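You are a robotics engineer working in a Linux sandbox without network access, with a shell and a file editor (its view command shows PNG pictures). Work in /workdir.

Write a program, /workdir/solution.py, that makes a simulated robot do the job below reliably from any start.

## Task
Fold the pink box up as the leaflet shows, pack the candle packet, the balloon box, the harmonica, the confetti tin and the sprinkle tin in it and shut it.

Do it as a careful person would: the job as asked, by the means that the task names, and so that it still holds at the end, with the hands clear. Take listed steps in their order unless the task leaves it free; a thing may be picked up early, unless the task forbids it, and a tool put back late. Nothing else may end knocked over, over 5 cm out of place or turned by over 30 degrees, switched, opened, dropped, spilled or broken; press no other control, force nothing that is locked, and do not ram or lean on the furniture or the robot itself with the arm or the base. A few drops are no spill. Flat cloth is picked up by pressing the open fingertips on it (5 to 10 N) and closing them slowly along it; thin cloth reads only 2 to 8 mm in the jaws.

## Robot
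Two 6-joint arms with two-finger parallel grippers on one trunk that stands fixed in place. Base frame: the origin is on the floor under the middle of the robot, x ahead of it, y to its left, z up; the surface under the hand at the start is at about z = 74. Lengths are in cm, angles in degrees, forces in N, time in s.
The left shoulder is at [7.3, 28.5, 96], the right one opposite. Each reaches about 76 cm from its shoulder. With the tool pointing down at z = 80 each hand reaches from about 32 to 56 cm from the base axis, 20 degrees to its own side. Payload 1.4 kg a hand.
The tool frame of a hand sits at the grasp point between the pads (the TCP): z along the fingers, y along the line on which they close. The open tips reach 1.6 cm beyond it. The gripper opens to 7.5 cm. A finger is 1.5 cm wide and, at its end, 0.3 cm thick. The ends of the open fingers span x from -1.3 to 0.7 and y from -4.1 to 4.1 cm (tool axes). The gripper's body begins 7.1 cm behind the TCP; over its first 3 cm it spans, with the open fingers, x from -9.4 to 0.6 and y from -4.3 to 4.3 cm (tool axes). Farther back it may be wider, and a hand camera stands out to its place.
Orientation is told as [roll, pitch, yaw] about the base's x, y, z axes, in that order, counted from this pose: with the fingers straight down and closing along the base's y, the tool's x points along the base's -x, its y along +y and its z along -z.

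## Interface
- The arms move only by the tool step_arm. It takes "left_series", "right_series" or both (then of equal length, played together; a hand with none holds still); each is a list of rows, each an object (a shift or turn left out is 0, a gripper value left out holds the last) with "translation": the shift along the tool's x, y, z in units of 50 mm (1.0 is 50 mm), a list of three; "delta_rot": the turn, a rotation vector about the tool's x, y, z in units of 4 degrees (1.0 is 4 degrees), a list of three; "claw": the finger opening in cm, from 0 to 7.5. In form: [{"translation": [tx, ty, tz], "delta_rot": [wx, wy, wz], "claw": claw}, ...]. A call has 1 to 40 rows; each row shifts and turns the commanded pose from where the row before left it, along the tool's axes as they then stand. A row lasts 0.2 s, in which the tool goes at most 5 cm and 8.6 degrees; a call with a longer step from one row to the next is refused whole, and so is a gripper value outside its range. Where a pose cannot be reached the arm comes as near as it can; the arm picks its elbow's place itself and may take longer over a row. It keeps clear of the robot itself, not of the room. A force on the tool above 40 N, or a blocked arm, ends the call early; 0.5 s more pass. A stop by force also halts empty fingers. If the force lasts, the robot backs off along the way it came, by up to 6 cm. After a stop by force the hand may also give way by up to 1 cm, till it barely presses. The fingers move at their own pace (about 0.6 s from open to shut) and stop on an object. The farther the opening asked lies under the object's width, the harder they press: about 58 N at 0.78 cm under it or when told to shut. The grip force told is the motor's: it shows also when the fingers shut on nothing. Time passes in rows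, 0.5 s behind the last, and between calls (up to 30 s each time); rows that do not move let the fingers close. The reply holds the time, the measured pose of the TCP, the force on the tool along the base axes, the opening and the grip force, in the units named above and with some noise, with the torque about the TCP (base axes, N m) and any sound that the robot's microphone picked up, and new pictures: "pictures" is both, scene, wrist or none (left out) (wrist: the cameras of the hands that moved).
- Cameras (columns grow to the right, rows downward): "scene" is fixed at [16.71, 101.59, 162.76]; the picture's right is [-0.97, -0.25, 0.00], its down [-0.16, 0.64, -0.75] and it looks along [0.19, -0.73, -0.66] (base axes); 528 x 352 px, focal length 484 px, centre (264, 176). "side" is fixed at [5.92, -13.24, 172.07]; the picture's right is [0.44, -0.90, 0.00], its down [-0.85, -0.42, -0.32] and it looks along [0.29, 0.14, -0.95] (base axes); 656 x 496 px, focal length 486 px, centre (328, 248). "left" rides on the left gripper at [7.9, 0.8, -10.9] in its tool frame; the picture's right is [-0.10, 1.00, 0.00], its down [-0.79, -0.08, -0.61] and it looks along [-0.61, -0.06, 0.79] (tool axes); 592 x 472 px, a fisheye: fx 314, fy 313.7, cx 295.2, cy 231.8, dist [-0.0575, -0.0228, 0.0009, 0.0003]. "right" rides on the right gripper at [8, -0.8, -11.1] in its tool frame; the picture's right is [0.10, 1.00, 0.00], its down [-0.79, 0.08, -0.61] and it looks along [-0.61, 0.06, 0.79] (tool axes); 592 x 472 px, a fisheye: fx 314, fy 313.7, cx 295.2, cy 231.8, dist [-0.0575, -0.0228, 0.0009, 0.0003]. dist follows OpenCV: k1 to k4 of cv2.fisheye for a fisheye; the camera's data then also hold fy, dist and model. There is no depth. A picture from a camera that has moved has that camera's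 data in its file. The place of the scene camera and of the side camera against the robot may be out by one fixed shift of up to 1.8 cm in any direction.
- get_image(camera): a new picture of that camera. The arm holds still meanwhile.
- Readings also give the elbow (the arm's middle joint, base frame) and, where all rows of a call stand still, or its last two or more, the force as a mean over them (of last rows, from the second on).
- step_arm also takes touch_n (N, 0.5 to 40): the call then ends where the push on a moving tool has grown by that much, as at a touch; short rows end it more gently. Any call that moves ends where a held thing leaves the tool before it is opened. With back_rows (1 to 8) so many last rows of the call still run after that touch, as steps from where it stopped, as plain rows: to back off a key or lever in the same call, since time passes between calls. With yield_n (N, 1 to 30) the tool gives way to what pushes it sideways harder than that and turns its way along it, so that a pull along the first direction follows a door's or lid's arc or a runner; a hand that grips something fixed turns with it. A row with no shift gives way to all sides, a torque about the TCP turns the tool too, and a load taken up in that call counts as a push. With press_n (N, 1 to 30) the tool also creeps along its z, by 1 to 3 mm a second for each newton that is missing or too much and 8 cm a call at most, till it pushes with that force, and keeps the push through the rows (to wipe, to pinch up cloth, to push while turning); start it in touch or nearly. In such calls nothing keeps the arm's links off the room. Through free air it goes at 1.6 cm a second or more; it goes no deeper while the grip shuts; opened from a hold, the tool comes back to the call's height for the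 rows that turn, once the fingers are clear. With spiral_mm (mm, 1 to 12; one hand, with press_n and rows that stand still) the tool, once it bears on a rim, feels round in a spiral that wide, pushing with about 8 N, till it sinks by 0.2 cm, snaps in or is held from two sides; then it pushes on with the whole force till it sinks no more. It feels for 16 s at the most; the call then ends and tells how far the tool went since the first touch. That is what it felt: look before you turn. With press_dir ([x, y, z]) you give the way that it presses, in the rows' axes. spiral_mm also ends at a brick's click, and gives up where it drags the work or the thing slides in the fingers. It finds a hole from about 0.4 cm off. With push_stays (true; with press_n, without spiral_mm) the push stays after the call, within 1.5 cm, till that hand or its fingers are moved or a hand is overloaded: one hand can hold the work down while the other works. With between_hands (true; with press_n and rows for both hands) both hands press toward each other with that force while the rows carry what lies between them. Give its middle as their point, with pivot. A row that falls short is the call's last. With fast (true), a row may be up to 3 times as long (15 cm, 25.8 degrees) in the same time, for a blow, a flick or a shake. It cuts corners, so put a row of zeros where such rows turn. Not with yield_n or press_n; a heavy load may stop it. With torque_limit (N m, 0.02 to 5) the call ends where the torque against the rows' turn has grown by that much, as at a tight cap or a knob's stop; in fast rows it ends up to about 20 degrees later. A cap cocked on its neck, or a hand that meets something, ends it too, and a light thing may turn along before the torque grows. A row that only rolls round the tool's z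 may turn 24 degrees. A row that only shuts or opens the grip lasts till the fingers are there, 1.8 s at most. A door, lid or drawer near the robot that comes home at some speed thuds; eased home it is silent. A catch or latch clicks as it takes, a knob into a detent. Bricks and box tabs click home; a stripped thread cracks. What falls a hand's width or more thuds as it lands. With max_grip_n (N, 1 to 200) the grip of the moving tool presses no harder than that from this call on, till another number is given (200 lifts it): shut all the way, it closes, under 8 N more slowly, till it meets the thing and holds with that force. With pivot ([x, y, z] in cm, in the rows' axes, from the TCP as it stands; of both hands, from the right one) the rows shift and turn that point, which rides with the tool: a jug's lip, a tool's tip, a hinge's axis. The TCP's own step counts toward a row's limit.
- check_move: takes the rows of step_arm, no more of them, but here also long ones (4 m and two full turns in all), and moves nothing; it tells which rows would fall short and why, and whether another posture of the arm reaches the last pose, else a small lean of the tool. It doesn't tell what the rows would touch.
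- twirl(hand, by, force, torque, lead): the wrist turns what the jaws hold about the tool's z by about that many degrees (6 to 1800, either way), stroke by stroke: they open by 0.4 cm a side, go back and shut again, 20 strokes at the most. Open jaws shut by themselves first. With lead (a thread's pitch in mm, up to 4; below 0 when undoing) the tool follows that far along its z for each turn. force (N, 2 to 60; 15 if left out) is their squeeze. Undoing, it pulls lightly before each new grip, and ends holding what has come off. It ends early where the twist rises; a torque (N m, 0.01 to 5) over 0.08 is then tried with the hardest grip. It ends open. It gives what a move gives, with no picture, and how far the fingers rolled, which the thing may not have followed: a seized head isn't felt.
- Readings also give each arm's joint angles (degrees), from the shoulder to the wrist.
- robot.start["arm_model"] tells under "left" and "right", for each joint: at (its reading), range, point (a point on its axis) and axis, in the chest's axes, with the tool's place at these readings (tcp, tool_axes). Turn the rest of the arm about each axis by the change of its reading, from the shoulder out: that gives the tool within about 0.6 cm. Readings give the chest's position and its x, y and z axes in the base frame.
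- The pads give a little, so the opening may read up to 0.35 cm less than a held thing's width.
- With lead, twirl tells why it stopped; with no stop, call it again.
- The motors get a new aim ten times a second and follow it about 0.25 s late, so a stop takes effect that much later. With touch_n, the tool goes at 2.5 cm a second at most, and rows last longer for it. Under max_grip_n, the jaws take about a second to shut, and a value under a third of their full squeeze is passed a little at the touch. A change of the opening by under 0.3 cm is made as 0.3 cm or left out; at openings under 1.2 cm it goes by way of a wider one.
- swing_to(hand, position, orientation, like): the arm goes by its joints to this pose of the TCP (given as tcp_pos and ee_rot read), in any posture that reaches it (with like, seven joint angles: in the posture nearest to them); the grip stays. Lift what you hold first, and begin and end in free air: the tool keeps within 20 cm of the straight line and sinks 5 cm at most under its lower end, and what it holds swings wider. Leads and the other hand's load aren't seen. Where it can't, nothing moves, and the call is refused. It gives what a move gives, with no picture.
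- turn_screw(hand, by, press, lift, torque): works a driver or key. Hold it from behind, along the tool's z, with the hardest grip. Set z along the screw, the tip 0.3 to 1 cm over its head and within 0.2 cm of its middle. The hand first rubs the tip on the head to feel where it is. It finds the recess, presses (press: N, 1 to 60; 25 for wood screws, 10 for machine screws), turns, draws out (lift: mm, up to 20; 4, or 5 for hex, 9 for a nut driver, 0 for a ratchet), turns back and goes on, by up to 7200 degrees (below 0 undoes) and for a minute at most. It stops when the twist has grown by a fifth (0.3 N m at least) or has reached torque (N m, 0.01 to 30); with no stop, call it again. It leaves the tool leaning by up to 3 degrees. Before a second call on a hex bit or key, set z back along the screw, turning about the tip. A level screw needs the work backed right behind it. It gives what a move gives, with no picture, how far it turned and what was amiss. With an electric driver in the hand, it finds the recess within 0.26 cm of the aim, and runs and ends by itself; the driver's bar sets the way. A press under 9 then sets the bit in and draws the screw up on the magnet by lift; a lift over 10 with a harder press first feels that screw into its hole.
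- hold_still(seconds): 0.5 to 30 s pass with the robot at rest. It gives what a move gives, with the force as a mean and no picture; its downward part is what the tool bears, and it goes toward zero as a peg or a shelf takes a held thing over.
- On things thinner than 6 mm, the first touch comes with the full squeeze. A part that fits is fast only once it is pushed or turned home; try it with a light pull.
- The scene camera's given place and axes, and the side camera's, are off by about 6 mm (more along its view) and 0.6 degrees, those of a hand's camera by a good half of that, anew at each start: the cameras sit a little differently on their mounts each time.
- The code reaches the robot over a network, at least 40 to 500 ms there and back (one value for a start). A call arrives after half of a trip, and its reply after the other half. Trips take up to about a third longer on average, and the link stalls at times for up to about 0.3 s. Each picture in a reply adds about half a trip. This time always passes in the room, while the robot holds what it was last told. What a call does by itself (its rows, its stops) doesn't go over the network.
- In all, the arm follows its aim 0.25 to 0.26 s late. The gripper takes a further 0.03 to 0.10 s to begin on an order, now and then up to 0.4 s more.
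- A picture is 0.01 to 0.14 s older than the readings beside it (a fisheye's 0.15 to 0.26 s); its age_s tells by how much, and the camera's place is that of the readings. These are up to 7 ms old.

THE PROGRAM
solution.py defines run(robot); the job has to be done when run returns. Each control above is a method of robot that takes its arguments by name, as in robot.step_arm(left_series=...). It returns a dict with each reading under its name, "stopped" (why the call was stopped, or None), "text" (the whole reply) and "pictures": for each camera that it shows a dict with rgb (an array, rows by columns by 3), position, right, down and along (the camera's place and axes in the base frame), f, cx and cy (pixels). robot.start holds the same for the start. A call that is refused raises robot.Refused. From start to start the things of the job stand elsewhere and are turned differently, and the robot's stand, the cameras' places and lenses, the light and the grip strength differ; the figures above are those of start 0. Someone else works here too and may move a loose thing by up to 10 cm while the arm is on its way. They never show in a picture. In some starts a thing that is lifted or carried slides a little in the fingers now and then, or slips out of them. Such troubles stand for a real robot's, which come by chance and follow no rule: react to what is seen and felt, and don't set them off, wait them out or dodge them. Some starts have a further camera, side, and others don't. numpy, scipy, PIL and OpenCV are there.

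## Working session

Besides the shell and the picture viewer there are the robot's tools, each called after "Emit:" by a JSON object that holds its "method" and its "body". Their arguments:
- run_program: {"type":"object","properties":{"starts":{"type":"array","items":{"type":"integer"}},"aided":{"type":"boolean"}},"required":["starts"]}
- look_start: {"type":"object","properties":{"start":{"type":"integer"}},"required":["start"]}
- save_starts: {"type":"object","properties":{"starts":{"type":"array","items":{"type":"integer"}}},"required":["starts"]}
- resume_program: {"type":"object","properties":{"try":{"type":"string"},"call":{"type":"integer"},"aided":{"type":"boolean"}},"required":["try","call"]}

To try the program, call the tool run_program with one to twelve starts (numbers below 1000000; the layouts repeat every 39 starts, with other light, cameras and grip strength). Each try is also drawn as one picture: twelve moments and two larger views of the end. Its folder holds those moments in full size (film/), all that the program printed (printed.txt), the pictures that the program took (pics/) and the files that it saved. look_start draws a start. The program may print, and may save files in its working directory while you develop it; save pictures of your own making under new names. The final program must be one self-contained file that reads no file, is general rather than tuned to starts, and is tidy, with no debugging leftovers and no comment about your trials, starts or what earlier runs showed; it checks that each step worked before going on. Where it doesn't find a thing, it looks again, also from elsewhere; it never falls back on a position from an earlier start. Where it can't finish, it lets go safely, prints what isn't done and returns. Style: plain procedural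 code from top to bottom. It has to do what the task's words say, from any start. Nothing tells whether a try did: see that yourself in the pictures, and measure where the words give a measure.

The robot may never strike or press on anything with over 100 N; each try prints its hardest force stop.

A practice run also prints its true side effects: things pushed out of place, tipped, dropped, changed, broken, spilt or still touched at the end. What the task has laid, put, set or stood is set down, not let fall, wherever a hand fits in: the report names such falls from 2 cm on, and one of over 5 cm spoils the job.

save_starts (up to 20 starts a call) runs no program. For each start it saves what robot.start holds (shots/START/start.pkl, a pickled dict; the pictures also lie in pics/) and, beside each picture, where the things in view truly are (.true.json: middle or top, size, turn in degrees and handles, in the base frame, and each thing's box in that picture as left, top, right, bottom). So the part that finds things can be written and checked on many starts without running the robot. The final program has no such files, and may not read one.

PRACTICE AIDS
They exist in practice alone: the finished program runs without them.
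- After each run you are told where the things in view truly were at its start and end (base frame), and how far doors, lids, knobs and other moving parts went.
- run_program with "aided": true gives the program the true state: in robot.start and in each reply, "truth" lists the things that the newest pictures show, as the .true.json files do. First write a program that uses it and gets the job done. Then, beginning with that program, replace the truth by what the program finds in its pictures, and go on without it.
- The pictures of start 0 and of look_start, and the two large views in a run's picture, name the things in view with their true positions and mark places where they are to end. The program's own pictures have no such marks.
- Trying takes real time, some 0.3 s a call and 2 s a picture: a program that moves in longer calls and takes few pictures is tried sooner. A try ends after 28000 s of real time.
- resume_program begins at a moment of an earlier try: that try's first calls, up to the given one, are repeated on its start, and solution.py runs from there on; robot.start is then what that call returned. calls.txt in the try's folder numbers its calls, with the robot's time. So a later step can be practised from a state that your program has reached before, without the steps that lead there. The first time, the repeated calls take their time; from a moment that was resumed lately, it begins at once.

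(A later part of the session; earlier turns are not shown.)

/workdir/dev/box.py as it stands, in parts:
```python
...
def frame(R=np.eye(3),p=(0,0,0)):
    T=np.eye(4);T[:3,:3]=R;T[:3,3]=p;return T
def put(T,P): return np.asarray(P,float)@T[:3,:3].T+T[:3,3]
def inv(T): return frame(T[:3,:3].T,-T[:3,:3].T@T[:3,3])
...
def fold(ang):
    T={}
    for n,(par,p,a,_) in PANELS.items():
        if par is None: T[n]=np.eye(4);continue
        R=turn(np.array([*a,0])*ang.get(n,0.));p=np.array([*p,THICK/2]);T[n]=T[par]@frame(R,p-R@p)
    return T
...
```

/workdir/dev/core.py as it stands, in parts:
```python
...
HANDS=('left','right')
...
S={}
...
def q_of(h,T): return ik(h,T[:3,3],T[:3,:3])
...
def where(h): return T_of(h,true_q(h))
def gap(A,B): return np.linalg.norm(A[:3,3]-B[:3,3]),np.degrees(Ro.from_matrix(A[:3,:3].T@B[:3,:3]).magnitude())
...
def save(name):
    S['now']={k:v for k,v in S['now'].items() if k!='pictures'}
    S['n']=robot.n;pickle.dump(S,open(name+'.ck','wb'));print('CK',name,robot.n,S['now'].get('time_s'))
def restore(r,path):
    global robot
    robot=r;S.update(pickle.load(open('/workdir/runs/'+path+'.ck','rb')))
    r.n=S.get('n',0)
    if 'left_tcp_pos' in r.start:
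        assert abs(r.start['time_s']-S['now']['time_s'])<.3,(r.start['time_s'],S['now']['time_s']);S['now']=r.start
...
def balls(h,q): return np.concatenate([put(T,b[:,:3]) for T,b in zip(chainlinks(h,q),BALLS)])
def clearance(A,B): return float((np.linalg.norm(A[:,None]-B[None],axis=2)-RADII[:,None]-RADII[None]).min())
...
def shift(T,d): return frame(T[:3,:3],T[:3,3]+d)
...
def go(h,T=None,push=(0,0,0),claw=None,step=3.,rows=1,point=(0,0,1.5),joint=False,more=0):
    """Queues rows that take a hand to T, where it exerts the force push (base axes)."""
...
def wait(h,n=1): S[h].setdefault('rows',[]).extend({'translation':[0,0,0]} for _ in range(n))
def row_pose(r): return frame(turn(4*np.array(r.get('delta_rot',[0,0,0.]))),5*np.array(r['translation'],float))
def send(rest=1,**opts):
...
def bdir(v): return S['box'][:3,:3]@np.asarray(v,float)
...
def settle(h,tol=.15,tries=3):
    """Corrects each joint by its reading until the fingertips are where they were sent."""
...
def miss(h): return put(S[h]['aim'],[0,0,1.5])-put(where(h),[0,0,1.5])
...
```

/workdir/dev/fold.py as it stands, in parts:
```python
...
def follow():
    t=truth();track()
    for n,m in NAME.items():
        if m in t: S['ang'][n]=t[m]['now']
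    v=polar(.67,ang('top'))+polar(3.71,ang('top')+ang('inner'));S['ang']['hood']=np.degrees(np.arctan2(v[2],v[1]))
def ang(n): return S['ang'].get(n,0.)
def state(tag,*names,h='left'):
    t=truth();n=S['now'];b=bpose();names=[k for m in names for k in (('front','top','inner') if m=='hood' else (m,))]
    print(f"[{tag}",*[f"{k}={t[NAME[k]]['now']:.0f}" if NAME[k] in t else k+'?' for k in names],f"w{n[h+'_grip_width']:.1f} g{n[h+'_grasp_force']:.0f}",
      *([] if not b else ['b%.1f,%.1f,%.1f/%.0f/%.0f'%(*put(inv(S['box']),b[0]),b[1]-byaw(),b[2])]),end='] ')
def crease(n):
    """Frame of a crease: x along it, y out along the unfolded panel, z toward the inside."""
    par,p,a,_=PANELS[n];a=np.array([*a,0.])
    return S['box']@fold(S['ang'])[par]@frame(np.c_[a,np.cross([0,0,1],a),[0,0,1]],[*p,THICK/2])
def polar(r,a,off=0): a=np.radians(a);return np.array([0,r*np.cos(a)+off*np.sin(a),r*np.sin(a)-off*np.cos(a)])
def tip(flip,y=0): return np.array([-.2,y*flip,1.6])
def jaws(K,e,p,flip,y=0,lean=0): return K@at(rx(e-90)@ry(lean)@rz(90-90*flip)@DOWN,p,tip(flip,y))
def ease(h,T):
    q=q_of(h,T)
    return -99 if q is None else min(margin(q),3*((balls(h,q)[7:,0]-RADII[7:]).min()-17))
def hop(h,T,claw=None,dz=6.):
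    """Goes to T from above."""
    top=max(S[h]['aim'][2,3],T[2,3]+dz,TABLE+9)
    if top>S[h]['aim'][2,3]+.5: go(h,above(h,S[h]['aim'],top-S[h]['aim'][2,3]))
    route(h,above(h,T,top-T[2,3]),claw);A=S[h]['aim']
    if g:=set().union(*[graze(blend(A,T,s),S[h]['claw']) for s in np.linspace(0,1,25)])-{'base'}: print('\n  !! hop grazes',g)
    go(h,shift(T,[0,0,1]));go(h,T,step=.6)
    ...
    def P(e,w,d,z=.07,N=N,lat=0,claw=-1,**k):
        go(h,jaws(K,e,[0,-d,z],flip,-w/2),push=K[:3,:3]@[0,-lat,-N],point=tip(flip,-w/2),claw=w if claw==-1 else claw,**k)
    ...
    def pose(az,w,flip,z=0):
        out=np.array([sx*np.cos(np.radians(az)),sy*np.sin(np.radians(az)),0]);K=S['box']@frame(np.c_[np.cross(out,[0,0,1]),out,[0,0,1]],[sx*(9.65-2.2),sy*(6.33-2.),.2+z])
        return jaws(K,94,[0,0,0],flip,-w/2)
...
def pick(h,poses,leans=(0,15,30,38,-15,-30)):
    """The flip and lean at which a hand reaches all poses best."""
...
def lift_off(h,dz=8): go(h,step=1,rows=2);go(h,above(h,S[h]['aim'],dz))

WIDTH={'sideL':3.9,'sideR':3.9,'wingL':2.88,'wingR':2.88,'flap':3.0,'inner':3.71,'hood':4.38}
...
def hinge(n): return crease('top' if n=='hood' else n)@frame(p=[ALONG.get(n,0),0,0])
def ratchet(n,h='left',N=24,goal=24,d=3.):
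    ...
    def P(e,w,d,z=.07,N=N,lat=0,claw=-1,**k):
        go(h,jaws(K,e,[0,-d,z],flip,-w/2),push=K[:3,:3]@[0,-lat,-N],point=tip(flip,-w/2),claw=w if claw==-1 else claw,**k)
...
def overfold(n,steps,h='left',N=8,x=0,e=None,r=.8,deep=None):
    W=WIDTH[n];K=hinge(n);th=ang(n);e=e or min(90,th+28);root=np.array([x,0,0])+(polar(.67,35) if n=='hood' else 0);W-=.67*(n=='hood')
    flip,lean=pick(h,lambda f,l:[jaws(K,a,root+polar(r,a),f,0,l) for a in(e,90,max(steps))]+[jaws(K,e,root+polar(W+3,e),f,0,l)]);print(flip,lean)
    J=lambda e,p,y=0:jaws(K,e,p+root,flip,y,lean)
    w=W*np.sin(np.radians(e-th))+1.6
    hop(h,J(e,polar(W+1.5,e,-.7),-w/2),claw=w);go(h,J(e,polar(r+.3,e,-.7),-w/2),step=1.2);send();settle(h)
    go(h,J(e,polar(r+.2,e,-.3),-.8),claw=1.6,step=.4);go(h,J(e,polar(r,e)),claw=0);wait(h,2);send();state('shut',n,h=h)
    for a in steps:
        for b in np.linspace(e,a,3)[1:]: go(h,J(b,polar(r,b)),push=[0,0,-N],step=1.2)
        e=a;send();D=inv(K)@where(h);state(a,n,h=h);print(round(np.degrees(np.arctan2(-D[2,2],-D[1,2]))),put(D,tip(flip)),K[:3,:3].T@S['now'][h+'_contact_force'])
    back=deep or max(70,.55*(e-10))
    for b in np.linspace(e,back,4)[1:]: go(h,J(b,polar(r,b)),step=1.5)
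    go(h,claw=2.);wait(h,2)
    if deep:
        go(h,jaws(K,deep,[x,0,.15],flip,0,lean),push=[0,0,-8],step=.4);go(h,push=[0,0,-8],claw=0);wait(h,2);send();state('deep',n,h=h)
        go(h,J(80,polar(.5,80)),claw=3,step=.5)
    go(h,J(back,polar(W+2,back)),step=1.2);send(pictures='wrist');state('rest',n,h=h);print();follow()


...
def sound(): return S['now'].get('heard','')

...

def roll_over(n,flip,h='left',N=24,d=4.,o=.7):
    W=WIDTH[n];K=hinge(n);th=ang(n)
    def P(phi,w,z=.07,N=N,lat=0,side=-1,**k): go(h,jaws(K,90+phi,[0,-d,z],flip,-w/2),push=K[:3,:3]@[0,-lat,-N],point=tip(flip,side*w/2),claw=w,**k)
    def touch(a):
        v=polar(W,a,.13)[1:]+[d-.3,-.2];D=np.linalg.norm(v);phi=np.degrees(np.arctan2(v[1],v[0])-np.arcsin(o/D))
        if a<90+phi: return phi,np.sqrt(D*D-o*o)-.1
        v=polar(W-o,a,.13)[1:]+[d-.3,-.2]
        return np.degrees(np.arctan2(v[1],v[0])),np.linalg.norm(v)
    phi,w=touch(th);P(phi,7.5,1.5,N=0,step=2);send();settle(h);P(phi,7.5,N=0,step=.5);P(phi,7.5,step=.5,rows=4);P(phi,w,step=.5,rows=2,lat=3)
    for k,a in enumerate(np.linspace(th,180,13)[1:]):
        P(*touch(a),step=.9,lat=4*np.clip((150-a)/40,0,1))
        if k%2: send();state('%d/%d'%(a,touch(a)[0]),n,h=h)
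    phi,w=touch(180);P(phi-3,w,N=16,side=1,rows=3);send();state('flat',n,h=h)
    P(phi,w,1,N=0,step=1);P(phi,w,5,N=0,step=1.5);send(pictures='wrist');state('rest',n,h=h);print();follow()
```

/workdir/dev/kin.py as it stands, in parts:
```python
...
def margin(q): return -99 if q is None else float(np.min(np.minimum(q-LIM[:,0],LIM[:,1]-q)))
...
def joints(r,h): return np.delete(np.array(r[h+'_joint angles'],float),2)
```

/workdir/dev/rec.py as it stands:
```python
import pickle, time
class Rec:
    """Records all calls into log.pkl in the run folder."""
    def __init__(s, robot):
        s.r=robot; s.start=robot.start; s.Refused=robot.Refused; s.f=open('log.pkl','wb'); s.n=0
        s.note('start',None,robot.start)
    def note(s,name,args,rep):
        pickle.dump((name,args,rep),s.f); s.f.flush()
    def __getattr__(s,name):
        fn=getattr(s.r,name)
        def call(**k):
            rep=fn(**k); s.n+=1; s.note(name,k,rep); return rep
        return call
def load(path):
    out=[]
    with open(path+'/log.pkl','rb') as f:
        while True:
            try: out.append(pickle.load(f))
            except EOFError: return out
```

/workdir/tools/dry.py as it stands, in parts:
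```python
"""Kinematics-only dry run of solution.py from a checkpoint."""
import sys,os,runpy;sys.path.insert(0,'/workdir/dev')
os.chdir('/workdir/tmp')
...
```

Emit:
{"method": "resume_program", "body": {"try": "075_start35", "call": 272, "aided": true}}

```text
start 35: the program ran to its end; ended at 816 s after 27 calls; force stops 0; side effects: none; picture: runs/076_start35/film.png
truly, at the start (base frame, cm): pink box middle [40.7, 4.7, 74.1], turned 14.0 degrees; candle packet middle [32.0, -19.2, 74.8], turned -130.0 degrees; pink box inside top [40.6, 4.9, 74.3], turned 14.0 degrees; balloon box middle [42.7, -21.8, 74.9], turned 4.0 degrees; harmonica middle [38.5, -31.6, 74.8], turned -1.0 degrees; confetti tin middle [59.4, -16.5, 74.8], turned 159.0 degrees; sprinkle tin middle [50.8, -19.1, 74.9], turned -72.0 degrees; pink box left side middle [29.4, 1.9, 74.1], turned to 0.0 degrees (shut 90.0, open 0.0); pink box left back ear middle [27.4, 10.2, 74.1], turned to 0.0 degrees (shut 90.0, open 0.0); pink box left front ear middle [31.6, -6.6, 74.1], turned to 0.0 degrees (shut 90.0, open 0.0); pink box back wall middle [38.6, 13.1, 74.1], turned to -0.0 degrees (shut 90.0, open 0.0); pink box front wall middle [42.8, -3.7, 74.1], turned to -0.0 degrees (shut 90.0, open 0.0); pink box left lid wing middle [26.2, 18.6, 74.1], turned to 0.0 degrees (shut 90.0, open 0.0); pink box wall top middle [43.3, -5.9, 74.1], turned to -0.0 degrees (shut 90.0, open 0.0); pink box inner wall middle [43.9, -8.1, 74.1], turned to 0.0 degrees (shut 90.0, open 0.0); pink box lid middle [36.6, 20.9, 74.1], turned to -0.0 degrees (shut 90.0, open 0.0)
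truly, at the end (base frame, cm): pink box middle [40.2, 9.4, 74.2], turned 0.0 degrees; candle packet middle [32.0, -19.2, 74.8], turned -130.0 degrees; pink box inside top [40.2, 9.6, 74.3], turned 0.0 degrees; balloon box middle [42.7, -21.8, 74.9], turned 4.0 degrees; harmonica middle [38.5, -31.6, 74.8], turned -1.0 degrees; confetti tin middle [59.4, -16.5, 74.8], turned 159.0 degrees; sprinkle tin middle [50.8, -19.1, 74.9], turned -72.0 degrees; pink box lid flap middle [40.3, 33.7, 74.7], turned to 21.3 degrees (shut 90.0, open 0.0); pink box lid middle [40.3, 26.1, 74.2], turned to -0.1 degrees (shut 90.0, open 0.0); pink box left lid wing middle [29.6, 26.4, 74.2], turned to 0.1 degrees (shut 90.0, open 0.0); pink box right lid wing middle [50.9, 26.3, 74.2], turned to 0.3 degrees (shut 90.0, open 0.0); pink box back wall middle [40.2, 18.0, 74.2], turned to -0.0 degrees (shut 90.0, open 0.0); pink box left back ear middle [32.5, 16.9, 76.1], turned to 59.5 degrees (shut 90.0, open 0.0); pink box right back ear middle [48.1, 16.9, 76.1], turned to 56.6 degrees (shut 90.0, open 0.0); pink box left side middle [30.5, 9.4, 76.1], turned to 89.0 degrees (shut 90.0, open 0.0); pink box right side middle [49.9, 9.3, 76.1], turned to 89.0 degrees (shut 90.0, open 0.0)
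truly, parts that move: pink box left side turns from 90 (shut) to 0 (open) degrees: 0 at the start, 0 to 89 on the way, 89 at the end; pink box left back ear turns from 90 (shut) to 0 (open) degrees: 0 at the start, 0 to 59.5 on the way, 59.5 at the end; pink box left front ear turns from 90 (shut) to 0 (open) degrees: 0 at the start, 0 to 89.6 on the way, 89.5 at the end; pink box back wall turns from 90 (shut) to 0 (open) degrees: -0 at the start, -0.1 to -0 on the way, -0 at the end; pink box front wall turns from 90 (shut) to 0 (open) degrees: -0 at the start, -0 to 89.5 on the way, 89.2 at the end; pink box left lid wing turns from 90 (shut) to 0 (open) degrees: 0 at the start, 0 to 0.1 on the way, 0.1 at the end; pink box wall top turns from 90 (shut) to 0 (open) degrees: -0 at the start, -0 to 91 on the way, 91 at the end; pink box inner wall turns from 90 (shut) to 0 (open) degrees: 0 at the start, 0 to 101.3 on the way, 87.9 at the end
[-0.01 -0.79 -0.21][sq flap=0 w4.2 g11 b0.4,0.5,0.2/1/0] [top flap=3 w2.6 g0 b0.5,0.5,0.2/1/0] [open flap=3 w4.7 g0 b0.4,0.6,0.2/1/0] 
[-0.   -0.64 -0.22][sq flap=5 w3.9 g13 b0.4,0.5,0.2/1/0] [top flap=27 w3.8 g8 b0.4,0.5,0.1/1/0] [open flap=8 w4.7 g0 b0.4,0.4,0.2/1/0] 
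[top flap=44 w5.2 g4 b0.4,0.3,0.2/1/0] [open flap=18 w7.5 g0 b0.4,0.2,0.2/2/0] 
[top flap=59 w4.6 g1 b0.4,0.4,0.2/-0/0] [open flap=26 w7.5 g0 b0.4,0.3,0.2/1/0] 
CK flap25 290 800.5
[52/13 flap=48 w5.9 g0 b0.4,0.1,0.2/1/0] [77/23 flap=52 w5.1 g0 b0.5,-0.6,0.2/1/0] [103/31 flap=56 w4.0 g0 b0.5,-1.5,0.2/-0/0] [128/35 flap=48 w3.0 g5 b0.5,-2.6,0.2/-0/0] [154/28 flap=40 w2.4 g26 b0.6,-2.8,0.2/1/0] [180/-2 flap=13 w1.9 g26 b0.5,-3.0,0.2/-0/0] [flat flap=11 w1.7 g20 b0.5,-3.0,0.2/-0/0] [rest flap=21 w1.3 g0 b0.1,-4.8,0.2/1/0] 
CK flap 299 816.0
```

```bash
cd /workdir && cat > tools/tips.py <<'E'
"""tips.py RUN CK PANEL HAND from: fingertips in the crease's cross-section for each logged call"""
import sys; sys.path.insert(0,'/workdir/dev')
import rec,core,pickle
from fold import *
np.set_printoptions(precision=2,suppress=True,linewidth=160,legacy='1.25')
run,ck,n,h,a=sys.argv[1:6]
S.update(pickle.load(open('/workdir/runs/'+ck+'.ck','rb')))
for i,(name,args,r) in enumerate(rec.load('/workdir/runs/'+run)):
    if h+'_tcp_pos' not in r: continue
    S['now']=r;follow()
    if i<int(a): continue
    K=hinge(n);D=inv(K)@where(h);w=r[h+'_grip_width'];P=put(D,[[-.2,-w/2,1.6],[-.2,w/2,1.6]]);P=P[np.argsort(P[:,1])]
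    print(i,'ang %.0f'%ang(n),'e %.0f'%np.degrees(np.arctan2(-D[2,2],-D[1,2])),'in',P[0],'out',P[1],'w',w,'g',r[h+'_grasp_force'],'F',(K[:3,:3].T@r[h+'_contact_force']).round(0),'M',(100*K[:3,:3].T@r[h+'_moment']).round(0),S['box'][:2,3])
E
python tools/tips.py 076_start35 076_start35/flap25 flap left 12; ls runs/076_start35/pics/*.png
```

```text
12 ang 5 e 87 in [-0.   -0.89 -0.26] out [ 0.01  3.   -0.48] w 3.9 g 13.4 F [ 1.  1. 23.] M [-51.   9.   6.] [40.1  14.57]
13 ang 27 e 105 in [ 0.03 -1.08 -0.16] out [0.03 2.61 0.8 ] w 3.81 g 7.5 F [ 1.  1. 20.] M [-45.  11.   0.] [40.1  14.57]
14 ang 8 e 106 in [-0.25 -0.57  1.64] out [-0.23  3.95  2.93] w 4.7 g 0.0 F [ 1.  0. -1.] M [ 2.  0. -1.] [40.1  14.47]
15 ang 44 e 106 in [-0.02 -2.87 -0.15] out [0.01 2.09 1.25] w 5.15 g 4.3 F [ 1.  7. 21.] M [-42.   5.  -2.] [40.1  14.37]
16 ang 18 e 90 in [ 0.3  -2.81  1.77] out [0.44 4.68 1.78] w 7.49 g 0.1 F [-1. -1. -0.] M [ 4. -3.  1.] [40.1  14.27]
17 ang 59 e 108 in [-0.48 -2.77 -0.21] out [-0.57  1.64  1.24] w 4.64 g 1.0 F [-0.  5. 25.] M [-45.  -9.  12.] [40.1  14.27]
18 ang 26 e 90 in [-0.12 -2.81  1.69] out [-0.1   4.68  1.68] w 7.49 g 0.0 F [ 1.  1. -2.] M [ 2.  0. -2.] [40.1  14.17]
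19 ang 26 e 93 in [-0.1  -4.1   1.45] out [-0.06  3.37  1.85] w 7.49 g 0.1 F [ 2.  1. -0.] M [-4.  2. -1.] [40.1  14.17]
20 ang 48 e 103 in [-0.16 -3.67 -0.15] out [-0.14  2.04  1.17] w 5.86 g 0.1 F [ 1.  5. 20.] M [-54.   3.   2.] [40.1  13.87]
21 ang 52 e 113 in [-0.17 -2.95 -0.22] out [-0.16  1.7   1.78] w 5.06 g 0.1 F [-2.  6. 24.] M [-45.  -9.   7.] [40.19 13.17]
22 ang 56 e 122 in [-0.46 -1.87 -0.21] out [-0.54  1.54  1.88] w 4.0 g 0.0 F [-1.  7. 23.] M [-24.  -8.   8.] [40.18 12.27]
23 ang 48 e 126 in [-0.44 -0.49 -0.15] out [-0.51  1.91  1.61] w 2.98 g 5.1 F [-1.  6. 23.] M [-9. -4.  5.] [40.17 11.17]
24 ang 40 e 121 in [-0.19  0.17  0.11] out [-0.18  2.2   1.33] w 2.37 g 26.2 F [ 0.  3. 22.] M [ -8.   7. -11.] [40.27 10.97]
25 ang 13 e 92 in [-0.48  1.    0.17] out [-0.49  2.86  0.25] w 1.86 g 26.2 F [ 1.  3. 25.] M [-34.  11.  -1.] [40.17 10.77]
26 ang 11 e 89 in [-0.43  1.12  0.32] out [-0.45  2.85  0.3 ] w 1.73 g 19.5 F [-1.  3. 11.] M [-7.  5. -2.] [40.17 10.77]
27 ang 21 e 88 in [0.18 1.37 4.89] out [0.19 2.71 4.85] w 1.34 g 0.0 F [ 0.  1. -1.] M [-1. -1. -2.] [39.75  8.97]
runs/076_start35/pics/342_left.png
runs/076_start35/pics/342_scene.png
runs/076_start35/pics/343_left.png
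runs/076_start35/pics/370_left.png
```

```bash
cd /workdir && python - <<'E'
s=open('dev/fold.py').read()
s=s[:s.index("def roll_over(")]
s+='''def roll_over(n,flip,h='left',N=28,d=4.,top=30,show=2):
    W=WIDTH[n];K=hinge(n);th=ang(n);I=np.array([.25-d,.13])
    def P(phi,w,z=.07,N=N,lat=0,side=-1,**k): go(h,jaws(K,90+phi,[0,-d,z],flip,-w/2),push=K[:3,:3]@[0,-lat,-N],point=tip(flip,side*w/2),claw=w,**k)
    def gape(a,phi):
        u=polar(1,phi)[1:];n=polar(0,a,1)[1:]
        return (polar(W,a,.13)[1:]-I)@u if a<90+phi else (.13-I@n)/(u@n)
    def tilt(a):
        v=polar(2.1,a,.13)[1:]-I
        return np.interp(a,(th,th+12,88),(-2,6,top)) if a<125 else min(top,np.degrees(np.arctan2(v[1],v[0])))
    P(-2,7.5,1.5,N=0,step=2);send();settle(h);P(-2,7.5,N=0,step=.5);P(-2,7.5,step=.5,rows=4);w=gape(th,-2);P(-2,w,step=.5,rows=2,lat=3)
    for k,a in enumerate(np.linspace(th,176,16)[1:]):
        lat=3*np.clip((160-a)/40,0,1);P(tilt(a),w,step=.9,lat=lat);w=gape(a,tilt(a));P(tilt(a),w,step=.9,lat=lat)
        if k%show==0: send();state('%d/%d'%(a,tilt(a)),n,h=h)
    P(0,w,N=16,side=1,rows=3);send();state('flat',n,h=h)
    P(0,w,1,N=0,step=1);P(0,w,5,N=0,step=1.5);send(pictures='wrist');state('rest',n,h=h);print();follow()
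'''
open('dev/fold.py','w').write(s)
E
cat > solution.py <<'E'
import sys; sys.path.insert(0,'/workdir/dev')
from fold import *; from rec import Rec
import core
np.set_printoptions(precision=2,suppress=True,linewidth=160,legacy='1.25')
def run(robot):
    robot=Rec(robot);restore(robot,'076_start35/flap25');follow()
    K=hinge('flap');f=max((1,-1),key=lambda f:min(ease('left',jaws(K,e,[0,-2,0],f)) for e in(88,115)))
    roll_over('flap',f,show=1);save('flap')
E
python tools/dry.py 2>&1 | grep -E '!!|Error|line'
```

```text
(no output)
```

Emit:
{"method": "resume_program", "body": {"try": "076_start35", "call": 290, "aided": true}}

```text
start 35: the program ran to its end; ended at 830 s after 20 calls; force stops 0; side effects: none; picture: runs/077_start35/film.png
truly, at the start (base frame, cm): pink box middle [40.7, 4.7, 74.1], turned 14.0 degrees; candle packet middle [32.0, -19.2, 74.8], turned -130.0 degrees; pink box inside top [40.6, 4.9, 74.3], turned 14.0 degrees; balloon box middle [42.7, -21.8, 74.9], turned 4.0 degrees; harmonica middle [38.5, -31.6, 74.8], turned -1.0 degrees; confetti tin middle [59.4, -16.5, 74.8], turned 159.0 degrees; sprinkle tin middle [50.8, -19.1, 74.9], turned -72.0 degrees; pink box left side middle [29.4, 1.9, 74.1], turned to 0.0 degrees (shut 90.0, open 0.0); pink box left back ear middle [27.4, 10.2, 74.1], turned to 0.0 degrees (shut 90.0, open 0.0); pink box left front ear middle [31.6, -6.6, 74.1], turned to 0.0 degrees (shut 90.0, open 0.0); pink box back wall middle [38.6, 13.1, 74.1], turned to -0.0 degrees (shut 90.0, open 0.0); pink box front wall middle [42.8, -3.7, 74.1], turned to -0.0 degrees (shut 90.0, open 0.0); pink box left lid wing middle [26.2, 18.6, 74.1], turned to 0.0 degrees (shut 90.0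, open 0.0); pink box wall top middle [43.3, -5.9, 74.1], turned to -0.0 degrees (shut 90.0, open 0.0); pink box inner wall middle [43.9, -8.1, 74.1], turned to 0.0 degrees (shut 90.0, open 0.0); pink box lid middle [36.6, 20.9, 74.1], turned to -0.0 degrees (shut 90.0, open 0.0)
truly, at the end (base frame, cm): pink box middle [40.5, 13.5, 74.1], turned 0.0 degrees; candle packet middle [32.0, -19.2, 74.8], turned -130.0 degrees; pink box inside top [40.5, 13.7, 74.3], turned 0.0 degrees; balloon box middle [42.7, -21.8, 74.9], turned 4.0 degrees; harmonica middle [38.5, -31.6, 74.8], turned -1.0 degrees; confetti tin middle [59.4, -16.5, 74.8], turned 159.0 degrees; sprinkle tin middle [50.8, -19.1, 74.9], turned -72.0 degrees; pink box lid flap middle [40.6, 36.1, 75.7], turned to 100.3 degrees (shut 90.0, open 0.0); pink box lid middle [40.5, 30.2, 74.2], turned to 0.0 degrees (shut 90.0, open 0.0); pink box left lid wing middle [29.9, 30.5, 74.2], turned to 0.1 degrees (shut 90.0, open 0.0); pink box right lid wing middle [51.2, 30.5, 74.2], turned to 0.3 degrees (shut 90.0, open 0.0); pink box back wall middle [40.5, 22.1, 74.1], turned to 0.0 degrees (shut 90.0, open 0.0); pink box left back ear middle [32.7, 21.0, 76.1], turned to 59.5 degrees (shut 90.0, open 0.0); pink box right back ear middle [48.3, 21.0, 76.1], turned to 56.8 degrees (shut 90.0, open 0.0); pink box left side middle [30.8, 13.5, 76.1], turned to 89.0 degrees (shut 90.0, open 0.0); pink box right side middle [50.2, 13.5, 76.1], turned to 89.0 degrees (shut 90.0, open 0.0)
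truly, parts that move: pink box left side turns from 90 (shut) to 0 (open) degrees: 0 at the start, 0 to 89 on the way, 89 at the end; pink box left back ear turns from 90 (shut) to 0 (open) degrees: 0 at the start, 0 to 59.5 on the way, 59.5 at the end; pink box left front ear turns from 90 (shut) to 0 (open) degrees: 0 at the start, 0 to 0 on the way, 0 at the end; pink box back wall turns from 90 (shut) to 0 (open) degrees: -0 at the start, -0.1 to -0 on the way, 0 at the end; pink box front wall turns from 90 (shut) to 0 (open) degrees: -0 at the start, -0 to 89.2 on the way, 89.2 at the end; pink box left lid wing turns from 90 (shut) to 0 (open) degrees: 0 at the start, 0 to 0.1 on the way, 0.1 at the end; pink box wall top turns from 90 (shut) to 0 (open) degrees: -0 at the start, -0 to 91 on the way, 91 at the end; pink box inner wall turns from 90 (shut) to 0 (open) degrees: 0 at the start, 0 to 87.9 on the way, 87.9 at the end
[36/4 flap=45 w6.4 g3 b0.4,0.4,0.2/1/0] [46/9 flap=53 w6.2 g8 b0.4,0.4,0.2/1/0] [56/14 flap=64 w5.9 g1 b0.4,0.4,0.2/1/0] [66/19 flap=71 w5.7 g6 b0.4,0.4,0.2/1/0] [76/24 flap=84 w5.2 g0 b0.4,0.4,0.2/1/0] [86/29 flap=94 w4.8 g0 b0.4,0.4,0.1/1/0] [96/30 flap=103 w4.4 g0 b0.4,0.4,0.1/1/0] [106/30 flap=112 w3.9 g0 b0.4,0.4,0.2/1/0] [116/30 flap=122 w3.4 g0 b0.4,0.4,0.1/1/0] [126/30 flap=132 w3.0 g0 b0.4,0.4,0.2/1/0] [136/30 flap=141 w2.7 g0 b0.4,0.4,0.2/1/0] [146/28 flap=149 w2.3 g0 b0.4,0.4,0.2/1/0] [156/24 flap=158 w1.9 g0 b0.4,0.4,0.2/1/0] [166/16 flap=163 w1.9 g0 b0.4,0.4,0.2/1/0] [176/5 flap=172 w1.6 g2 b0.4,0.4,0.2/1/0] [flat flap=172 w1.6 g0 b0.4,0.4,0.2/1/0] [rest flap=100 w1.6 g0 b0.4,-0.7,0.1/1/0] 
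CK flap 310 829.9
```

```bash
cd /workdir && python - <<'E'
s=open('dev/fold.py').read()
s=s.replace("""    P(0,w,N=16,side=1,rows=3);send();state('flat',n,h=h)
    P(0,w,1,N=0,step=1);P(0,w,5,N=0,step=1.5);send""","""    for a in(160,140,115): P(tilt(a),gape(a,tilt(a)),step=.9)
    P(24,6.,step=.9,rows=2);P(10,6.2,step=.9);P(10,6.2,1,N=0,step=1);P(5,6.2,5,N=0,step=1.5);send""")
s+='''

def press_ridge(h='right',x=0,N=20):
    K=crease('front')@frame(p=[-x,-.69,4.22])
    J=lambda f,l,z=0:jaws(K,60,[0,0,z]+polar(.85*np.sin(np.radians(abs(l))),60),f,0,l);f,l=pick(h,lambda f,l:[J(f,l)]);print(f,l)
    hop(h,J(f,l,.5),claw=0);send(pictures='wrist');settle(h);go(h,J(f,l),step=.3);go(h,push=[0,0,-N],point=tip(f),rows=4);send();state('ridge','top',h=h);print(put(inv(K)@where(h),tip(f)))
def tuck_ear(n,h='left',r=2.9):
    sx=-1 if n[-1]=='L' else 1
    spot=lambda a,z=2.3:[sx*(9.65-r*np.sin(np.radians(a))),6.33+r*np.cos(np.radians(a)),z]
    J=lambda p,f,l:jaws(S['box']@frame(rz(90),p),90,[0,0,0],f,0,l);a0=ang(n)-38
    f,l=pick(h,lambda f,l:[J(spot(a,z),f,l) for a,z in((a0,9),(a0,2.3),(90,2.3),(155,2.3))],(0,15,-15));print(f,l)
    hop(h,J(spot(a0),f,l),claw=0);send(pictures='wrist');settle(h)
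    for a in np.linspace(a0,150,9)[1:]: go(h,J(spot(a),f,l),step=1.,push=bdir([-sx*np.cos(np.radians(a)),-np.sin(np.radians(a)),0]))
    send();state(150,n)
    go(h,J(spot(157),f,l),push=bdir([sx*2.5,0,0]),rows=2);send();state('flat',n)
    go(h,J(spot(140),f,l),rows=2);go(h,J(spot(140,8),f,l));send(pictures='wrist');state('rest',n);print();follow()
def lid_frame(total,back=None):
    back=min(total,88) if back is None else back
    return S['box']@fold({'back':back,'lid':total-back})['lid']
def lift_lid(h='left',n='wingL',goal=100):
    sx=-1 if n[-1]=='L' else 1
    J=lambda a,f,l,z=1.1:jaws(lid_frame(a)@frame(rz(90),[sx*9.22,17.5,0]),90,[0,0,z],f,0,35)
    f,l=pick(h,lambda f,l:[J(a,f,l) for a in(0,45,goal)],(0,));print(f)
    hop(h,J(0,f,l),claw=3);send(pictures='wrist');settle(h);go(h,claw=0);wait(h,4);send(max_grip_n=20);state('pinch',n)
    for k,a in enumerate(np.linspace(0,goal,11)[1:]):
        go(h,J(a,f,l),step=1.5,push=lid_frame(a)[:3,2]*1.5)
        if k%2: send();state(a,'back','lid',n)
    for a in np.linspace(goal,55,5)[1:]: go(h,J(a,f,l),step=1.5)
    go(h,claw=3);wait(h,2);go(h,J(55,f,l,7));send(pictures='both',max_grip_n=200);state('rest','back','lid',n);print();follow()
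'''
open('dev/fold.py','w').write(s)
E
cat > solution.py <<'E'
import sys; sys.path.insert(0,'/workdir/dev')
from fold import *; from rec import Rec
import core
np.set_printoptions(precision=2,suppress=True,linewidth=160,legacy='1.25')
def run(robot):
    robot=Rec(robot);restore(robot,'077_start35/flap');follow()
    for n in('wingR','wingL'):
        f=ratchet(n);roll_over(n,f,show=4);save(n)
    press_ridge();save('ridge')
    for n in('bearR','bearL'): tuck_ear(n)
    save('ears');lift_lid();save('lid')
E
python tools/dry.py 2>&1 | grep -E '!!|Error|line'
```

```text
  !! call 42 {'body left': {'flap'}}
  !! call 84 {'body left': {'flap'}}
!! room left (-14.425022773336075, -1, 0)
  !! call 105 {'arms': (-3.9, 4, 5)}
  File "/workdir/tools/dry.py", line 38, in <module>
  File "/workdir/solution.py", line 11, in run
  File "/workdir/dev/fold.py", line 331, in lift_lid
  File "/workdir/dev/core.py", line 173, in go
    if margin(qb)<0: raise RuntimeError(f'{h} cannot reach {np.round(T[:3,3],1)} {qb}')
RuntimeError: left cannot reach [30.9 16.4 85.6] [ 50.97  63.42  77.92  97.48 125.3  -19.28]
```

```bash
cd /workdir && cat > tmp/t.py <<'E'
import sys; sys.path.insert(0,'/workdir/dev')
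from fold import *; import pickle
np.set_printoptions(precision=1,suppress=True,linewidth=160,legacy='1.25')
S.update(pickle.load(open('/workdir/runs/077_start35/flap.ck','rb')))
K=crease('front')@frame(p=[0,-.69,4.22]);O=balls('right',q_of('right',jaws(K,60,[0,0,0],-1,0,15)))
for sx in(-1,1):
  for l in(-45,-35):
    for f in(1,-1):
        o=[]
        for a in(0,45,75,100):
            T=jaws(lid_frame(a)@frame(rz(90),[sx*9.22,17.5,0]),90,[0,0,1.1],f,0,l);q=q_of('left',T)
            o.append((round(margin(q)),None if q is None else round(clearance(balls('left',q),O)),T[:3,2].round(1).tolist()))
        print(sx,l,f,o)
E
python tmp/t.py
```

```text
-1 -45 1 [(1, 8, [0.0, 0.7, -0.7]), (-62, -3, [0.0, 1.0, 0.0]), (-59, -3, [0.0, 0.9, 0.5]), (-81, -2, [0.0, 0.6, 0.8])]
-1 -45 -1 [(48, 3, [0.0, 0.7, -0.7]), (-17, -1, [0.0, 1.0, 0.0]), (-56, 0, [0.0, 0.9, 0.5]), (-75, 4, [0.0, 0.6, 0.8])]
-1 -35 1 [(11, 10, [0.0, 0.6, -0.8]), (-50, -2, [0.0, 1.0, -0.2]), (-51, -5, [0.0, 0.9, 0.3]), (-76, -4, [0.0, 0.7, 0.7])]
-1 -35 -1 [(48, 4, [0.0, 0.6, -0.8]), (-5, -3, [0.0, 1.0, -0.2]), (-47, -2, [0.0, 0.9, 0.3]), (-71, 1, [0.0, 0.7, 0.7])]
1 -45 1 [(12, 10, [0.0, 0.7, -0.7]), (-99, None, [0.0, 1.0, 0.0]), (-99, None, [0.0, 0.9, 0.5]), (-99, None, [0.0, 0.6, 0.8])]
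1 -45 -1 [(25, 6, [0.0, 0.7, -0.7]), (-99, None, [0.0, 1.0, 0.0]), (-99, None, [0.0, 0.9, 0.5]), (-99, None, [0.0, 0.6, 0.8])]
1 -35 1 [(18, 11, [0.0, 0.6, -0.8]), (-99, None, [0.0, 1.0, -0.2]), (-99, None, [0.0, 0.9, 0.3]), (-99, None, [0.0, 0.7, 0.7])]
1 -35 -1 [(32, 7, [0.0, 0.6, -0.8]), (-99, None, [0.0, 1.0, -0.2]), (-99, None, [0.0, 0.9, 0.3]), (-99, None, [0.0, 0.7, 0.7])]
```

```bash
cd /workdir && sed -i 's/for l in(-45,-35)/for l in(35,45,52)/; s/(0,45,75,100)/(0,45,75,90,100)/; s/,T\[:3,2\].round(1).tolist()//' tmp/t.py && python tmp/t.py
```

```text
-1 35 1 [(51, 23), (23, 10), (-13, 1), (-30, -2), (-40, -5)]
-1 35 -1 [(7, 22), (44, 10), (18, 0), (2, -4), (-9, -4)]
-1 45 1 [(44, 26), (31, 13), (-4, 3), (-21, -2), (-32, -2)]
-1 45 -1 [(-3, 24), (44, 12), (25, 1), (10, -3), (0, -3)]
-1 52 1 [(38, 27), (36, 14), (2, 5), (-15, -1), (-26, -3)]
-1 52 -1 [(-11, 25), (39, 13), (29, 2), (16, -2), (6, -4)]
1 35 1 [(29, 23), (25, 9), (1, 1), (-99, None), (-99, None)]
1 35 -1 [(15, 22), (26, 10), (-5, 1), (-99, None), (-99, None)]
1 45 1 [(21, 26), (29, 12), (8, 2), (-12, 0), (-99, None)]
1 45 -1 [(9, 24), (29, 11), (5, 2), (-99, None), (-99, None)]
1 52 1 [(13, 27), (30, 13), (12, 3), (-3, 0), (-24, 1)]
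1 52 -1 [(3, 26), (29, 13), (10, 3), (-16, -1), (-99, None)]
```

```bash
cd /workdir && python - <<'E'
s=open('dev/fold.py').read()
s=s.replace("def lift_lid(h='left',n='wingL',goal=100):","def lift_lid(h='left',n='wingL',goal=68):").replace("np.linspace(goal,55,5)[1:]: go(h,J(a,f,l),step=1.5)","np.linspace(goal,35,4)[1:]: go(h,J(a,f,l),step=1.5)").replace("J(55,f,l,7)","J(35,f,l,7)")
s+='''SHUT=('back','lid','flap','wingL','wingR')
def close_lid(h='left',s=9.8):
    E=lambda a:np.interp(a,(60,170),(35,65))
    spot=lambda a,off=0:put(inv(S['box'])@lid_frame(a),[0,10.57+s,-.25-off-2.5*np.sin(np.radians(max(0,58-a)))])
    J=lambda a,f,l,off=0:jaws(S['box'],E(a),spot(a,off),f,0,l);a0=ang('back')+ang('lid')
    f,l=pick(h,lambda f,l:[J(a,f,l) for a in(a0,90,135,180)],(0,15,-15));print(f,l)
    hop(h,shift(J(a0,f,l,1),bdir([0,3,0])),claw=0);go(h,J(a0,f,l,.5),step=1.5);send(pictures='wrist')
    for a in [*np.linspace(a0,120,5)[1:],135,145,155,162,168,174,180]:
        go(h,J(a,f,l),push=lid_frame(a)[:3,2]*2,step=1.2);send(pictures='wrist');state('%d'%a,*SHUT);print(sound(),inv(S['box'])[:3,:3]@miss(h))
        if a==145: save('half')
    for N in(5,10,16,24):
        go(h,push=[0,0,-N],rows=3);send(pictures='wrist');state('N%d'%N,*SHUT);print(sound(),inv(S['box'])[:3,:3]@miss(h))
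    save('pressed');lift_off(h);send(pictures='both');state('free',*SHUT);print(sound())
'''
open('dev/fold.py','w').write(s)
E
sed -i "s/lift_lid();save('lid')/lift_lid();save('lid');S['ang']['back']=max(ang('back'),30);close_lid()/" solution.py; python tools/dry.py 2>&1 | grep -E '!!|Error|line'
```

```text
  !! call 42 {'body left': {'flap'}}
  !! call 84 {'body left': {'flap'}}
```

Emit:
{"method": "resume_program", "body": {"try": "077_start35", "call": 310, "aided": true}}

```text
start 35: the program crashed; ended at 859 s after 12 calls; force stops 0; side effects: bd box lid is still touched; picture: runs/078_start35/film.png
truly, at the start (base frame, cm): pink box middle [40.7, 4.7, 74.1], turned 14.0 degrees; candle packet middle [32.0, -19.2, 74.8], turned -130.0 degrees; pink box inside top [40.6, 4.9, 74.3], turned 14.0 degrees; balloon box middle [42.7, -21.8, 74.9], turned 4.0 degrees; harmonica middle [38.5, -31.6, 74.8], turned -1.0 degrees; confetti tin middle [59.4, -16.5, 74.8], turned 159.0 degrees; sprinkle tin middle [50.8, -19.1, 74.9], turned -72.0 degrees; pink box left side middle [29.4, 1.9, 74.1], turned to 0.0 degrees (shut 90.0, open 0.0); pink box left back ear middle [27.4, 10.2, 74.1], turned to 0.0 degrees (shut 90.0, open 0.0); pink box left front ear middle [31.6, -6.6, 74.1], turned to 0.0 degrees (shut 90.0, open 0.0); pink box back wall middle [38.6, 13.1, 74.1], turned to -0.0 degrees (shut 90.0, open 0.0); pink box front wall middle [42.8, -3.7, 74.1], turned to -0.0 degrees (shut 90.0, open 0.0); pink box left lid wing middle [26.2, 18.6, 74.1], turned to 0.0 degrees (shut 90.0, open 0.0); pink box wall top middle [43.3, -5.9, 74.1], turned to -0.0 degrees (shut 90.0, open 0.0); pink box inner wall middle [43.9, -8.1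, 74.1], turned to 0.0 degrees (shut 90.0, open 0.0); pink box lid middle [36.6, 20.9, 74.1], turned to -0.0 degrees (shut 90.0, open 0.0)
truly, at the end (base frame, cm): pink box middle [40.0, 13.3, 74.2], turned 1.0 degrees; candle packet middle [32.0, -19.2, 74.8], turned -130.0 degrees; pink box inside top [40.0, 13.5, 74.3], turned 1.0 degrees; balloon box middle [42.7, -21.8, 74.9], turned 4.0 degrees; harmonica middle [38.5, -31.6, 74.8], turned -1.0 degrees; confetti tin middle [59.4, -16.5, 74.8], turned 159.0 degrees; sprinkle tin middle [50.8, -19.1, 74.9], turned -72.0 degrees; pink box right lid wing middle [50.1, 30.5, 74.7], turned to 23.9 degrees (shut 90.0, open 0.0); pink box lid middle [39.6, 30.0, 74.2], turned to 0.0 degrees (shut 90.0, open 0.0); pink box right back ear middle [47.7, 21.0, 76.1], turned to 56.8 degrees (shut 90.0, open 0.0); pink box lid flap middle [39.5, 35.9, 75.7], turned to 100.2 degrees (shut 90.0, open 0.0); pink box back wall middle [39.8, 21.9, 74.2], turned to -0.0 degrees (shut 90.0, open 0.0); pink box right side middle [49.7, 13.5, 76.1], turned to 89.0 degrees (shut 90.0, open 0.0); pink box left back ear middle [32.1, 20.6, 76.1], turned to 59.5 degrees (shut 90.0, open 0.0); pink box left lid wing middle [29.0, 30.0, 74.2], turned to 0.1 degrees (shut 90.0, open 0.0); pink box inner wall middle [40.2, 7.3, 76.1], turned to 87.9 degrees (shut 90.0, open 0.0)
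truly, parts that move: pink box left side turns from 90 (shut) to 0 (open) degrees: 0 at the start, 0 to 89 on the way, 89 at the end; pink box left back ear turns from 90 (shut) to 0 (open) degrees: 0 at the start, 0 to 59.5 on the way, 59.5 at the end; pink box left front ear turns from 90 (shut) to 0 (open) degrees: 0 at the start, 0 to 0 on the way, 0 at the end; pink box back wall turns from 90 (shut) to 0 (open) degrees: -0 at the start, -0.1 to -0 on the way, -0 at the end; pink box front wall turns from 90 (shut) to 0 (open) degrees: -0 at the start, -0 to -0 on the way, -0 at the end; pink box left lid wing turns from 90 (shut) to 0 (open) degrees: 0 at the start, 0 to 0.1 on the way, 0.1 at the end; pink box wall top turns from 90 (shut) to 0 (open) degrees: -0 at the start, -0 to -0 on the way, -0 at the end; pink box inner wall turns from 90 (shut) to 0 (open) degrees: 0 at the start, 0 to 87.9 on the way, 87.9 at the end
[-0.22 -0.94 -0.32][sq wingR=0 w4.0 g10 b0.4,0.4,0.2/1/0] [top wingR=25 w3.9 g12 b0.4,0.4,0.2/1/0] [open wingR=7 w4.5 g0 b0.3,0.4,0.2/1/0] 
[top wingR=40 w5.1 g7 b0.3,0.3,0.2/2/0] [open wingR=15 w7.5 g0 b0.2,0.3,0.2/2/0] 
STOP stopped in row 19 (left hand): the arm was blocked (hand on something outsi []
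Traceback (most recent call last):
  File "solution.py", line 8, in run
    f=ratchet(n);roll_over(n,f,show=4);save(n)
  File "/workdir/dev/fold.py", line 155, in ratchet
    send();state('top',n,h=h)
    ~~~~^^
  File "/workdir/dev/core.py", line 213, in send
    if STRICT: raise RuntimeError('stopped')
               ^^^^^^^^^^^^^^^^^^^^^^^^^^^^^
RuntimeError: stopped
```

```bash
cd /workdir && python - <<'E'
import sys; sys.path.insert(0,'dev')
import rec,pickle
from fold import *
np.set_printoptions(precision=1,suppress=True,linewidth=160,legacy='1.25')
L=rec.load('runs/078_start35')
S.update(pickle.load(open('runs/077_start35/flap.ck','rb')))
print(L[-1][2]['stopped'],len(L[-1][1]['left_series']),[r.get('claw') for r in L[-1][1]['left_series']])
C=S['left']['cmd']
for n,a,r in L[1:]:
    if n!='step_arm': continue
    Q=[]
    for x in a['left_series']: C=C@row_pose(x);Q.append(q_of('left',C))
    print('cmd-meas',Q[-1]-joints(r,'left'),joints(r,'left'),r['left_contact_force'])
for q in Q[8:]: print(q, q-joints(r,'left'))
E
```

```text
stopped in row 19 (left hand): the arm was blocked (hand on something outside); the commanded pose is now the measured one 19 [6.58, 6.58, 6.58, 6.58, 6.58, 6.58, 6.58, 6.58, 6.162198254731412, 5.744396509462825, 5.326594764194237, 5.256918899094492, 5.187243033994747, 5.117567168895002, 4.9843722879247165, 4.851177406954431, 4.70330839381179, 4.555439380669149, None]
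cmd-meas [-0.1  1.3 -0.3 -0.3  0.   0.6] [-6.9 54.5 73.9 54.5 90.9 87.3] [0.6, -0.9, 0.4]
cmd-meas [ 0.   1.5 -1.6  0.8  0.1  0.4] [-6.8 54.9 73.4 55.1 90.9 87.5] [-2.8, 0.1, -0.3]
cmd-meas [ 0.   1.1 -0.9  0.3 -0.4  0.4] [-6.7 56.  71.5 56.  90.6 87.5] [-1.5, -0.8, 0.4]
cmd-meas [ 0.1 -0.9 -0.1 -0.2 -0.3  0.4] [-6.5 55.7 72.8 55.3 90.5 87.5] [2.2, 1.1, -1.5]
cmd-meas [ 0.3 -0.7 -0.6  0.1 -0.2  0.4] [-6.5 55.3 72.8 55.  90.4 87.5] [1.8, 0.7, -0.7]
cmd-meas [ 0.3  7.7  2.9 -5.2  5.1  0.7] [-6.5 56.7 73.3 53.1 91.1 87.6] [0.2, 0.8, 24.9]
cmd-meas [ 0.1  6.   3.1 -4.4  5.1  0.6] [-6.5 56.3 73.8 53.3 91.2 87.5] [1.6, -0.7, 20.5]
cmd-meas [-0.2  5.9  3.9  5.   4.8 -1.9] [ -7.8  40.9 104.7  20.1  88.9  86.6] [0.7, -0.5, 22.0]
cmd-meas [ 0.1 -0.6 -1.3  0.5 -0.2  0.2] [ -7.5  38.9 103.6  21.3  87.9  87.1] [-0.7, 0.8, -1.6]
cmd-meas [-0.4  6.   5.  10.9  4.9 -2.6] [ -7.9  38.1 109.5  17.6  89.   86.1] [6.6, -1.3, 19.5]
cmd-meas [ 0.2  0.7 -1.2  0.4  0.5  0.5] [-6.6 50.  82.2 48.5 89.2 87.2] [-1.8, -0.3, -0.4]
cmd-meas [-0.5  6.3  5.1 15.2  5.6 -3.3] [ -8.1  35.3 115.    9.5  88.1  87.4] [0.5, -0.1, 0.1]
[-7.5 56.7 87.1 43.2 96.  87.5] [  0.6  21.4 -27.9  33.7   7.9   0.1]
[-7.5 56.5 88.2 44.6 96.2 87.2] [  0.6  21.2 -26.8  35.1   8.1  -0.2]
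[-7.5 56.2 89.3 45.9 96.3 87. ] [  0.6  20.9 -25.7  36.4   8.2  -0.4]
[-7.6 54.2 93.2 43.3 95.4 86.6] [  0.5  18.9 -21.8  33.8   7.3  -0.8]
[-7.7 52.4 96.9 41.4 95.2 86.2] [  0.4  17.1 -18.1  31.9   7.1  -1.2]
[ -7.8  50.6 100.5  39.6  95.   85.8] [  0.3  15.3 -14.5  30.1   6.9  -1.6]
[ -8.   47.8 106.2  35.6  94.7  85.3] [ 0.1 12.5 -8.8 26.1  6.6 -2.1]
[ -8.2  45.2 111.5  31.7  94.4  84.8] [-0.1  9.9 -3.5 22.2  6.3 -2.6]
[ -8.4  43.3 115.9  28.2  94.   84.4] [-0.3  8.   0.9 18.7  5.9 -3. ]
[ -8.6  41.6 120.1  24.7  93.7  84.1] [-0.5  6.3  5.1 15.2  5.6 -3.3]
[ -8.6  41.6 120.1  24.7  93.7  84.1] [-0.5  6.3  5.1 15.2  5.6 -3.3]
```

```bash
cd /workdir && cat > tmp/t.py <<'E'
import sys,glob,re; sys.path.insert(0,'/workdir/dev')
import rec,pickle
from fold import *
np.set_printoptions(precision=1,suppress=True,linewidth=160,legacy='1.25')
out=[]
for d in sorted(glob.glob('/workdir/runs/*'))[50:]:
    try: L=rec.load(d);ck=re.search(r"restore\(robot,'(.*?)'",open(d+'/solution.py').read())[1];K=pickle.load(open('/workdir/runs/'+ck+'.ck','rb'))
    except Exception as e: continue
    C={h:K[h]['cmd'] for h in HANDS}
    for n,a,r in L[1:]:
        if n=='swing_to': C[a['hand']]=frame(rot(a['orientation']),a['position'])
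        if n!='step_arm': continue
        why=r['stopped'];k=int(why.split()[3]) if why else 99
        for h in HANDS:
            for x in a.get(h+'_series',[])[:k]: C[h]=C[h]@row_pose(x)
            p,R=pose(r,h);q=q_of(h,C[h])
            if q is not None and h+'_series' in a: out.append((np.abs(q-joints(r,h)).max(),d[-11:-8],'BLOCK' if why and 'blocked' in why and h in why else 'stop' if why else '',np.round(gap(C[h],frame(R,p)),1),q-joints(r,h),k,len(a[h+'_series'])))
        if why: C={h:frame(*pose(r,h)[::-1]) for h in HANDS}
out.sort(key=lambda t:-t[0])
for o in [o for o in out if o[2]=='BLOCK']: print(*o[1:])
for o in [o for o in out if o[2]==''][:8]: print(*o[1:])
print()
for o in sorted([o for o in out if o[2]==''],key=lambda o:-o[3][0])[:5]: print(*o[1:])
E
python tmp/t.py
```

```text
066 BLOCK [19.1 36.3] [-0.2  8.6  4.4 22.8  6.9 -4.2] 9 9
066 BLOCK [17.4 32.8] [-1.3  7.2  4.7 19.7  8.9 -4. ] 4 4
066 BLOCK [15.6 28.8] [-0.4  6.9  3.9 17.7  5.5 -3.3] 3 3
078 BLOCK [14.6 27.4] [-0.5  6.3  5.1 15.2  5.6 -3.3] 19 19
060 BLOCK [17.6 30.7] [-2.   8.9  6.1 14.8  1.2 -2.4] 8 8
067 BLOCK [ 8.4 14.9] [ 2.  -2.4 -2.3 -8.5 -5.4  1.9] 6 6
064 BLOCK [ 8.5 14.8] [ 2.1 -2.6 -2.5 -8.2 -5.   1.7] 3 3
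052  [16.1 27.1] [  1.2 -19.8  13.6 -21.6  -1.   -1.7] 99 14
052  [11.1 21.6] [ -0.6  -5.3   2.4 -19.4  -3.6   5.2] 99 3
052  [13.4 23.4] [ -0.8 -11.3   6.5 -18.8  -3.5   3.5] 99 8
052  [13.6 23.4] [ -0.2 -17.2  10.9 -17.4  -1.3  -1. ] 99 2
052  [13.6 23.4] [ -0.2 -17.2  10.9 -17.4  -1.3  -1. ] 99 2
052  [13.7 23.3] [ -0.2 -17.2  10.8 -17.2  -1.3  -1. ] 99 4
059  [ 8.3 21.6] [ 1.   4.   3.2  6.  16.1  1.5] 99 2
052  [12.4 21.6] [  0.5 -14.8   8.8 -15.9  -0.4  -1.4] 99 3

052  [16.1 27.1] [  1.2 -19.8  13.6 -21.6  -1.   -1.7] 99 14
066  [15.7 27.8] [ 0.   9.3  5.8 12.3 -5.1  0. ] 99 2
066  [15.7 27.8] [ 0.   9.4  5.7 12.2 -5.5 -0.2] 99 9
066  [14.2 25.8] [-0.1  6.4  3.9 15.2  4.8 -2.8] 99 9
066  [14.1 26. ] [-0.2  6.5  3.5 15.6  4.8 -3. ] 99 9
```

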